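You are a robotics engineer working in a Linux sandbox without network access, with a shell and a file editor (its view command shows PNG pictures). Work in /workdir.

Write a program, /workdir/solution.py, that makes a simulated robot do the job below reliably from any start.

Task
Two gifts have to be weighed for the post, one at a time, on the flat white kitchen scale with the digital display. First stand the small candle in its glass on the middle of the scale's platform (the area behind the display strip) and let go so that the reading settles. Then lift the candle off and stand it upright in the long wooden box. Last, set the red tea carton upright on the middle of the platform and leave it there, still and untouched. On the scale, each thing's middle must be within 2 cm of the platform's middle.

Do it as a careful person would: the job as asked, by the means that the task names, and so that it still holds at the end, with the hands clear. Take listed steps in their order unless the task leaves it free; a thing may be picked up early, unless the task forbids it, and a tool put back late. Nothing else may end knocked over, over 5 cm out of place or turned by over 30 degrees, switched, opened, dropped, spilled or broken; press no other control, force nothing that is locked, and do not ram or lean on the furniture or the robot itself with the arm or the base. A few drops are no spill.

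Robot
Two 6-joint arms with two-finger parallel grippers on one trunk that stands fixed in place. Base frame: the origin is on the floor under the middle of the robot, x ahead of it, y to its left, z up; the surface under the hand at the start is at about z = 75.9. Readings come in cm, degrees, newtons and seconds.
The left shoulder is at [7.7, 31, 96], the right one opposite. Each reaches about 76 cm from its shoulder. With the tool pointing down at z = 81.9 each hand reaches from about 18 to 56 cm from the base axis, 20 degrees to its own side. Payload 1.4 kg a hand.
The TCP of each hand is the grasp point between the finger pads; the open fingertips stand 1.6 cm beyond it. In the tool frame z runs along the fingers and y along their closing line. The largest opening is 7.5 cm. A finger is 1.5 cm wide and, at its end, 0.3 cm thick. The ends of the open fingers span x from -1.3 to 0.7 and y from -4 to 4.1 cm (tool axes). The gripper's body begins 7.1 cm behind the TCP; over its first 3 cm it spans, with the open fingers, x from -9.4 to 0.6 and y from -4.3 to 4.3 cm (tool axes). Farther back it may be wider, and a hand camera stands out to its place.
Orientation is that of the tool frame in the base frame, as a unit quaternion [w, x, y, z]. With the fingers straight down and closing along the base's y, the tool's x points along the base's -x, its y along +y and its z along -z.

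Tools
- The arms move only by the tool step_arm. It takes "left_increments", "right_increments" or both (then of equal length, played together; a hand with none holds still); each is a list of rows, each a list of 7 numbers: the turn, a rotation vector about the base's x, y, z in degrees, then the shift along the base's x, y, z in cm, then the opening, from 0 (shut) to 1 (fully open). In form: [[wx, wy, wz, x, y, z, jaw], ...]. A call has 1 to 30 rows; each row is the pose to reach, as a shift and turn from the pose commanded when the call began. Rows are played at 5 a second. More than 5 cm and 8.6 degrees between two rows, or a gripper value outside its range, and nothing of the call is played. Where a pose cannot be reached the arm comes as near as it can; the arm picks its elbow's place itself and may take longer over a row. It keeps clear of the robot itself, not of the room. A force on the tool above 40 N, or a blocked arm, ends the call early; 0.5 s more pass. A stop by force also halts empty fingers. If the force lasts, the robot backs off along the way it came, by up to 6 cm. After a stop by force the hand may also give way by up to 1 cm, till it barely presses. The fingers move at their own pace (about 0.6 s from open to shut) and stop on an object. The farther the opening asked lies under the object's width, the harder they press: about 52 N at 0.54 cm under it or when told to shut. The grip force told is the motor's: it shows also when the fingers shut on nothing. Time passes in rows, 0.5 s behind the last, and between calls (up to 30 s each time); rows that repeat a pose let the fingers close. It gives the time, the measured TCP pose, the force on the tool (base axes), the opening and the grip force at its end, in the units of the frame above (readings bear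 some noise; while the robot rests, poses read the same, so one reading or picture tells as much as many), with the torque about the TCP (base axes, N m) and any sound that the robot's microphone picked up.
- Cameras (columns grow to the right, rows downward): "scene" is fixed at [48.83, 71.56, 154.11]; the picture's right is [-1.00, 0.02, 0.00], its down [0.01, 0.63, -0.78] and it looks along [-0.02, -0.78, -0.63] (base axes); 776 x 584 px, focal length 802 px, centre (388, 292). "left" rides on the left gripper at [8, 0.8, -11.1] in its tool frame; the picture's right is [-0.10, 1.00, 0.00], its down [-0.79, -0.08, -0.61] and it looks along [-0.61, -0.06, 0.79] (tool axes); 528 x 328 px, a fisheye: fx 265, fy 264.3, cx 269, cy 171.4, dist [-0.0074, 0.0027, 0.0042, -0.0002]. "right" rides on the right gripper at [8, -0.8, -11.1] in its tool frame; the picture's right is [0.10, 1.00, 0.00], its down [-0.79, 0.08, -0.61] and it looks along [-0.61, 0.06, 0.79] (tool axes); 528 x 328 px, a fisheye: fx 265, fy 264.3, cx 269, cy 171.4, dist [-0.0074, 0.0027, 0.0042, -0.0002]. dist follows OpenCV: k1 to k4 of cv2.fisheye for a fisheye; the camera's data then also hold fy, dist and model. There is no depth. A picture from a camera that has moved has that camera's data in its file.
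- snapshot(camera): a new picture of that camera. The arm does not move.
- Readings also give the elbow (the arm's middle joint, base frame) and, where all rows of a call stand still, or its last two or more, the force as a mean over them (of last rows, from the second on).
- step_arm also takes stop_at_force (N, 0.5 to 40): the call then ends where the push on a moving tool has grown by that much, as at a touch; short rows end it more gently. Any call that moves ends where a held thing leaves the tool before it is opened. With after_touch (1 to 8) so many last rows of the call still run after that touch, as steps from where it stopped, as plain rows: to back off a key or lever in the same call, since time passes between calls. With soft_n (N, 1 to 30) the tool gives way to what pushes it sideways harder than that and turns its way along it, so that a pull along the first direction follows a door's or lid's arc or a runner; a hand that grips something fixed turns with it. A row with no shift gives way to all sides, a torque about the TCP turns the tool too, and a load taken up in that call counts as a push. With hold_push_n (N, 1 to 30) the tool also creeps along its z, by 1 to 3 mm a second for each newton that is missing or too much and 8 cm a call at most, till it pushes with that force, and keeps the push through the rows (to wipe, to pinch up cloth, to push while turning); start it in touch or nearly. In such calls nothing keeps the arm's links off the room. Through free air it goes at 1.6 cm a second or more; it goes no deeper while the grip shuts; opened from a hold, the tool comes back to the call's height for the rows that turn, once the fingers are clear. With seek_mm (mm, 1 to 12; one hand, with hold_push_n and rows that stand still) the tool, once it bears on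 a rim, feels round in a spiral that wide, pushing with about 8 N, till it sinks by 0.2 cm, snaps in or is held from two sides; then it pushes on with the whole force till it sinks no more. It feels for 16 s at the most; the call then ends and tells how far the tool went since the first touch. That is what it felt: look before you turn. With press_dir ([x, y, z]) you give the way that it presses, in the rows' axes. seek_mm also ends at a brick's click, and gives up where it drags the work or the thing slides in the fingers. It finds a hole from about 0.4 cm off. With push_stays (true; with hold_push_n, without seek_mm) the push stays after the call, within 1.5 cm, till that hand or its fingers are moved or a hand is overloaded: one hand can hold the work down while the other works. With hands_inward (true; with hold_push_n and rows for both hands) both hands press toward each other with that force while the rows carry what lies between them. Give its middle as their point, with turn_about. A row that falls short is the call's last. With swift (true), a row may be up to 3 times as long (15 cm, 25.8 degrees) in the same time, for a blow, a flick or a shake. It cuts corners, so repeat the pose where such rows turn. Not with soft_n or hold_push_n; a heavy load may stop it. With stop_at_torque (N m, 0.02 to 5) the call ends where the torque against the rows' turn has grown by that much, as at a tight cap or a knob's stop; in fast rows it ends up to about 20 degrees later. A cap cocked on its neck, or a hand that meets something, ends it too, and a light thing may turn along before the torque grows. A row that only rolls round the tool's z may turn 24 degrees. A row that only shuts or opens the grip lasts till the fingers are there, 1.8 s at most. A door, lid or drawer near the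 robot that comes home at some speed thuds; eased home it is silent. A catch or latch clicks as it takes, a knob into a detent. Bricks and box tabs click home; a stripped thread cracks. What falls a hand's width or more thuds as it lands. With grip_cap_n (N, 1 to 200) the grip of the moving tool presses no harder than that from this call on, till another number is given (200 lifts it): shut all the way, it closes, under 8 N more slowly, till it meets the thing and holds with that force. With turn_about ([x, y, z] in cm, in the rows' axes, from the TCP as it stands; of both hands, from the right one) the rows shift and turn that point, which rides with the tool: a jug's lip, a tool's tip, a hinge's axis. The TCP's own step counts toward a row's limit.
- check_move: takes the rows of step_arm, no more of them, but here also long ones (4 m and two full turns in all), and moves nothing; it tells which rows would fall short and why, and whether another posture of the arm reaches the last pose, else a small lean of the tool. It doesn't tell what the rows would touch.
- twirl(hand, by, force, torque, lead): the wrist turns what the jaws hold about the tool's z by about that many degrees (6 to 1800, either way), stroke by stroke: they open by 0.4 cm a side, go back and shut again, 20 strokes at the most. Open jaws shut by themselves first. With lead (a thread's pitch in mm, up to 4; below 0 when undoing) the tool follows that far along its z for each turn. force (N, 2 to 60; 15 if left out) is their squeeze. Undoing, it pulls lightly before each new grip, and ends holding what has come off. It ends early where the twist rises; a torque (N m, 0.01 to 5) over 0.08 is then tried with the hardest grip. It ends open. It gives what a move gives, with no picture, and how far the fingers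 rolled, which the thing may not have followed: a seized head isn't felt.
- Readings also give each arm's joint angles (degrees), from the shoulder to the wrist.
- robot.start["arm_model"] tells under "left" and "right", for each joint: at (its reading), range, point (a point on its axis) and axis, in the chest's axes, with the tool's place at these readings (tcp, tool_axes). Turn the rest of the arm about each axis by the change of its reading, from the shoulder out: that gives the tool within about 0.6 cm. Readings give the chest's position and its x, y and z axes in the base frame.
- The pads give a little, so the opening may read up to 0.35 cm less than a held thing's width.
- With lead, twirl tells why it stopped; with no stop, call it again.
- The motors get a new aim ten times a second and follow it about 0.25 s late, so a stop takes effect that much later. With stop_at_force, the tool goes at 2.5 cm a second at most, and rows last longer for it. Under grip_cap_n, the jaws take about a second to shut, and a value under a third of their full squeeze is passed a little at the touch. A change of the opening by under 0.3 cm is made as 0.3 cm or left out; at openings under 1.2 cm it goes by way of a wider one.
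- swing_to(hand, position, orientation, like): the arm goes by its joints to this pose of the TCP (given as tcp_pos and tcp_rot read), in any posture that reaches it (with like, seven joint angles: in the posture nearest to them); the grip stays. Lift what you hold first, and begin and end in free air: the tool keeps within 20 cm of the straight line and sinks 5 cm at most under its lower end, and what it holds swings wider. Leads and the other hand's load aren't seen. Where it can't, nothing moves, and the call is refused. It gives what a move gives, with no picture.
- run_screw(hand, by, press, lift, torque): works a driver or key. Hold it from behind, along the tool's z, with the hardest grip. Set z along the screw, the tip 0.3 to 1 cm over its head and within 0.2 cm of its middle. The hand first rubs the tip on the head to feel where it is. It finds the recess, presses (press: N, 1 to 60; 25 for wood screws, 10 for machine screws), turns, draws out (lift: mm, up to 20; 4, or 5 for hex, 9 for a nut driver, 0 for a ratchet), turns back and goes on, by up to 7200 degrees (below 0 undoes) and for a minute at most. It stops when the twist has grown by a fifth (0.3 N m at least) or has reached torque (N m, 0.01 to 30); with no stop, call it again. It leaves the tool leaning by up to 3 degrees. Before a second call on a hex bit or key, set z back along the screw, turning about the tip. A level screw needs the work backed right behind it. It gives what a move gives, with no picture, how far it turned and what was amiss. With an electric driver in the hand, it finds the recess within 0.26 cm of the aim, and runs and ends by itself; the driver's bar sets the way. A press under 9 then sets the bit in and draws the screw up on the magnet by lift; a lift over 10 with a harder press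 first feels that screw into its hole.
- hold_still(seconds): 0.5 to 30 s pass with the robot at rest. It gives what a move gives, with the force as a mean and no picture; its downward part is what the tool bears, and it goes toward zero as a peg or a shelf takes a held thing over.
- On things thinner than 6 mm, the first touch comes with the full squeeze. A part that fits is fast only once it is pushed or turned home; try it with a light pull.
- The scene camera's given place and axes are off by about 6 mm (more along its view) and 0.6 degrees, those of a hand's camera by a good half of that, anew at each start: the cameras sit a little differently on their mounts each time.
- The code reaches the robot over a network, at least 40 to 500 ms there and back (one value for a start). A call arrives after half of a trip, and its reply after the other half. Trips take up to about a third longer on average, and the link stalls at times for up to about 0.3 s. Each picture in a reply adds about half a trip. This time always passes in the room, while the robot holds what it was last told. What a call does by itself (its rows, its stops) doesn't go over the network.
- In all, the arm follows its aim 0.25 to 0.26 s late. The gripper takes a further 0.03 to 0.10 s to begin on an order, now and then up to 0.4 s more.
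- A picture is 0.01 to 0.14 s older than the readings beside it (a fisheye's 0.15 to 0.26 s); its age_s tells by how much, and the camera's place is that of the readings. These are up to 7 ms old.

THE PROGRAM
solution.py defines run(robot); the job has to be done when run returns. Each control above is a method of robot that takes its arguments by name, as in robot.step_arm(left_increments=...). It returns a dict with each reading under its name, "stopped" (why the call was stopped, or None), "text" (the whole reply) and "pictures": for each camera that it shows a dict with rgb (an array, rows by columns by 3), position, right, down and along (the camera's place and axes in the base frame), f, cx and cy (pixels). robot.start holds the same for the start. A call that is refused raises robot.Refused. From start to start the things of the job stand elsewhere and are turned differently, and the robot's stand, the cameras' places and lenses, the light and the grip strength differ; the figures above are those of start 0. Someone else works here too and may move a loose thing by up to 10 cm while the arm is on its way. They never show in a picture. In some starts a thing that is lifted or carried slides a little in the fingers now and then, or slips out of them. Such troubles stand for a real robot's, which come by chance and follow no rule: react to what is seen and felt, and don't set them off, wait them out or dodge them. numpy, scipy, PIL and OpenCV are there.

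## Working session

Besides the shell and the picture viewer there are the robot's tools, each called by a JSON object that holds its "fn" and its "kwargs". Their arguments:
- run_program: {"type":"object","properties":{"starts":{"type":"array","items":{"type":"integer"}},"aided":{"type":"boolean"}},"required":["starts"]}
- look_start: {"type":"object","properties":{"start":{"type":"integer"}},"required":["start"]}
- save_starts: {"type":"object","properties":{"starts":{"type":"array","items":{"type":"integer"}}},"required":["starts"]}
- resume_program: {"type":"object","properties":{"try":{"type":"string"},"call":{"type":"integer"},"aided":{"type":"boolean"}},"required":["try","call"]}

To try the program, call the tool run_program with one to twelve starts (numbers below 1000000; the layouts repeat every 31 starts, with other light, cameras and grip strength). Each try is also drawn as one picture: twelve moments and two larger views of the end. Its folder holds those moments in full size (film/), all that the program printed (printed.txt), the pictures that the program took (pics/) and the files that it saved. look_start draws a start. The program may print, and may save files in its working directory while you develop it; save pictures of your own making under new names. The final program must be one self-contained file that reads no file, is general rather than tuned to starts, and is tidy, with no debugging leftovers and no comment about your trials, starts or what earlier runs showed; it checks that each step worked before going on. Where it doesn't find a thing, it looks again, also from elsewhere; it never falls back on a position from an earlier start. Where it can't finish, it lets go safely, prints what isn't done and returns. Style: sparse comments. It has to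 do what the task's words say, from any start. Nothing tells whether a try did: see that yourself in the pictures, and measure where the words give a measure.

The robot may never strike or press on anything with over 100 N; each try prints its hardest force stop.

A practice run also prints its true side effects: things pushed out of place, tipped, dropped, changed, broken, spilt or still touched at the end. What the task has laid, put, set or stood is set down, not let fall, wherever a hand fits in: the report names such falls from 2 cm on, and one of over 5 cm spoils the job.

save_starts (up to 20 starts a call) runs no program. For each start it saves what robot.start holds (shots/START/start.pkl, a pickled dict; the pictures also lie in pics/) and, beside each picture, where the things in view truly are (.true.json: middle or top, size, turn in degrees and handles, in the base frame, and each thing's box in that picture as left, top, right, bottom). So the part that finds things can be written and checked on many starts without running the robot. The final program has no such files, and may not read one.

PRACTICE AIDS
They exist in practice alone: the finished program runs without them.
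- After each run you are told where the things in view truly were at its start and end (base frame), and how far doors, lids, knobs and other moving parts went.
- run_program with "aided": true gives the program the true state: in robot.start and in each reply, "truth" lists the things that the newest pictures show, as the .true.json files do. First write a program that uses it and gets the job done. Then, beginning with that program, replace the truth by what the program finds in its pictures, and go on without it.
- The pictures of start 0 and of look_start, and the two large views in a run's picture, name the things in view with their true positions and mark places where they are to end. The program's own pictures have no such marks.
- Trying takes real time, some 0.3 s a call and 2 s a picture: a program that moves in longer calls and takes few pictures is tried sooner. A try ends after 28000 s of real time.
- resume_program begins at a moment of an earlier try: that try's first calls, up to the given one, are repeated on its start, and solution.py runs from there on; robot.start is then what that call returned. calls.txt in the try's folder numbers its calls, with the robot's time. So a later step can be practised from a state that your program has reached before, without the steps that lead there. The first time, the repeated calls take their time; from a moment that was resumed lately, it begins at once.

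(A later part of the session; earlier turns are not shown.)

View /tmp/weighed_all.png

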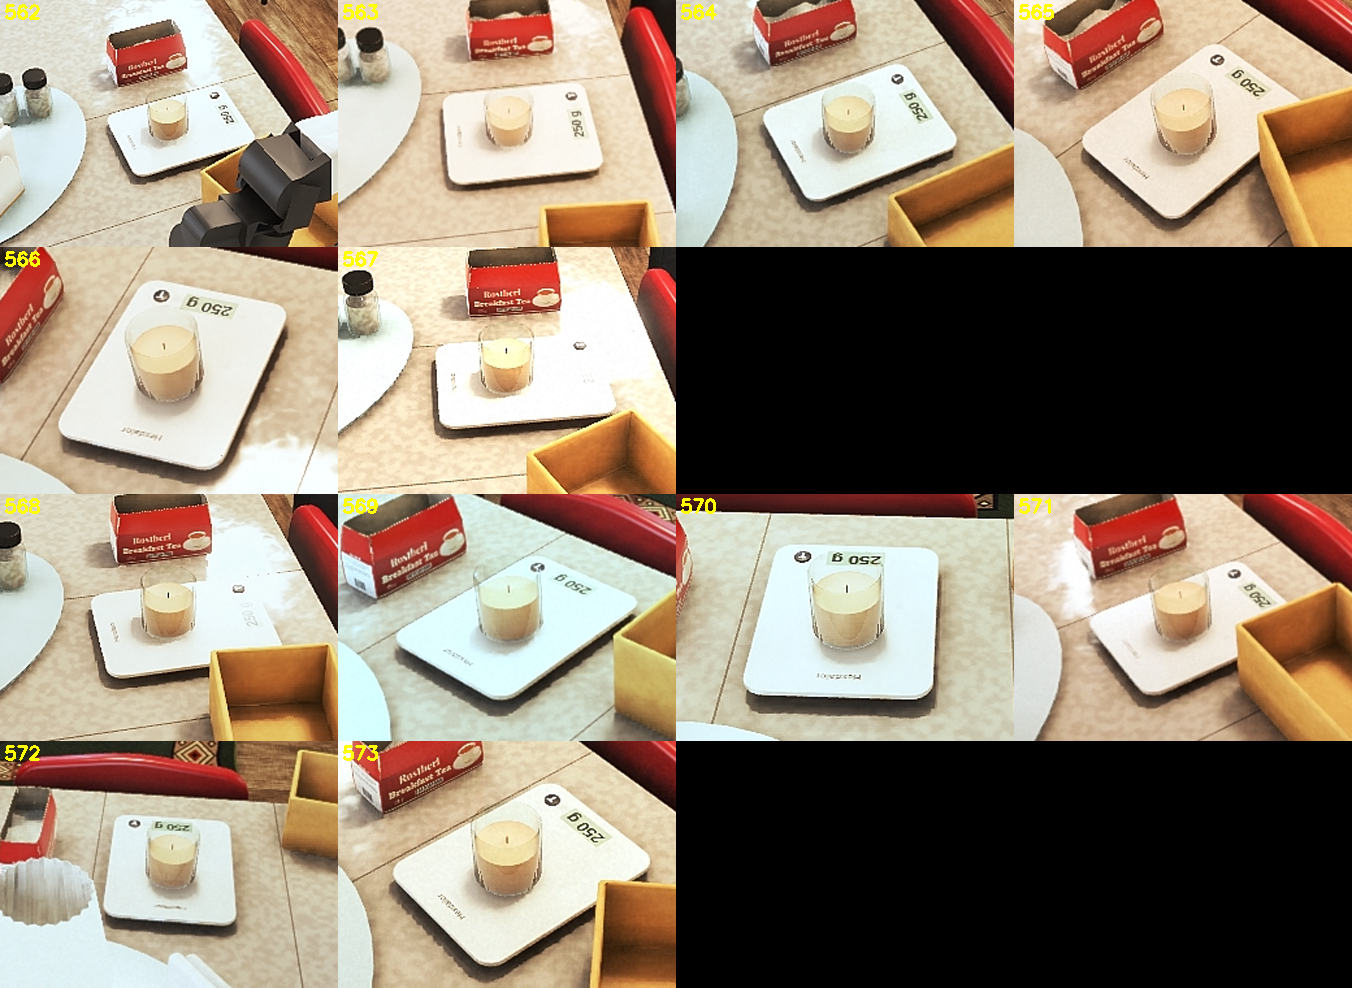

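```bash
cd /workdir; python3 - <<'E'
import cv2, numpy as np, glob
ims=[]
for r in sorted(glob.glob('runs/052_start*')):
    im=cv2.imread(r+'/film.png')[600:1000,54:586].copy()
    cv2.putText(im,r[-3:],(6,24),0,0.8,(0,255,255),2); ims.append(cv2.resize(im,None,fx=.8,fy=.8,interpolation=cv2.INTER_AREA))
cv2.imwrite('/tmp/ends.png',np.vstack([np.hstack(ims[i:i+4]) for i in (0,4,8)]))
E
head -25 solution.py; grep -n '  # \|^# [^-]' solution.py; grep -n -i 'truth\|start[0-9]\|trial\|earlier\|\.json\|imwrite\|imread' solution.py; cmp solution.py runs/052_start573/solution.py && echo "tested file = final file"
```

```text
"""Weigh the candle, stand it in the wooden box, then leave the tea carton on the scale.

Lengths are in cm and angles in degrees, in the robot's base frame. Things are found by fitting
their outlines to the pictures; the same fits calibrate the cameras and the arms' joints.
"""
import copy
import itertools
from contextlib import suppress
from dataclasses import dataclass

import cv2
import numpy as np
from scipy.spatial.transform import Rotation

TABLE = 76.0
UP = np.array([0.0, 0.0, 1.0])
SIDES = {"left": 1, "right": -1}
FULL_OPENING = 7.5


class Setback(Exception):
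    """The present attempt has gone wrong and has to be made again."""


class Slip(Setback):
158:# An outline has one row per edge point: place, direction, a point on its inner side, and the
159:# Lab colour direction in which the inner side differs from the outer (zeros: any).
342:# What may be stood on: (name, half sizes, squareness of its edge, height).
461:LEAST_BEND = 17.5  # a straighter elbow lets the hand sag and sway
544:# A finger by slices along the tool's z: (z, x of its far edge, thickness there, thickness at its back).
704:            self.belief.loosen(name, LEANING_SPREAD)  # it may stand across an edge
736:    # ------------------------------------------------------------ fitting outlines
789:            rows[BOX_HULL.crossed(box.local(beyond), box.local(view.pose.pos)), 9:] = ANY  # wax against wood
882:    # ------------------------------------------------------------ searching
896:            expected = CHANCE * (1 - sample(view.colour("glare"), uv))  # no edge shows in overexposed parts
1054:STIFFNESS = np.array([80.0, 80, 80, 10, 10, 10])  # N m per radian
1192:    holds: dict  # the cost of each place for the TCP: (height, distance short of the middle)
1345:    # ------------------------------------------------------------ routes, as lists of joint readings
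1497:    # ------------------------------------------------------------ moving the arm at work
1535:    # ------------------------------------------------------------ looking
1587:    # ------------------------------------------------------------ picking up
1642:    # ------------------------------------------------------------ setting down
1696:    # ------------------------------------------------------------ the steps
1704:            return height > 7  # one of its ends has swung down
1705:        return not isinstance(setback, Slip) or height > 4.5  # after a short fall the fingers only close on its top
1722:                self.retakes = 2  # it has slipped out: even where it fell into its place, it is stood anew
tested file = final file
```

View /tmp/ends.png

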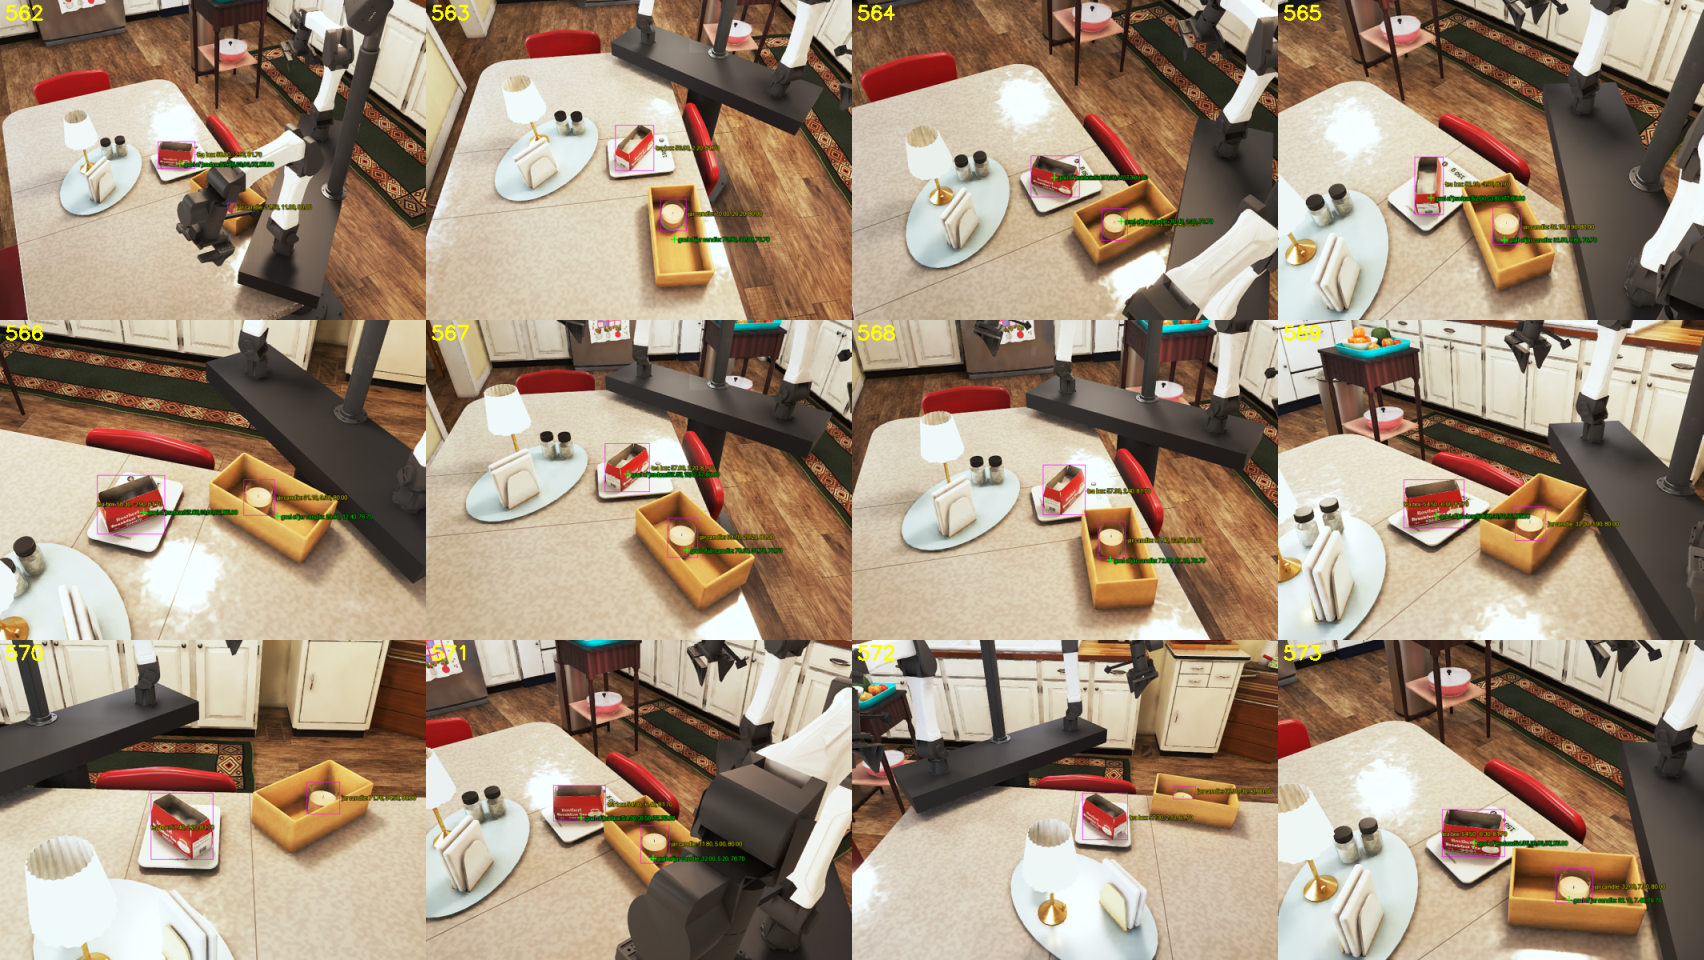

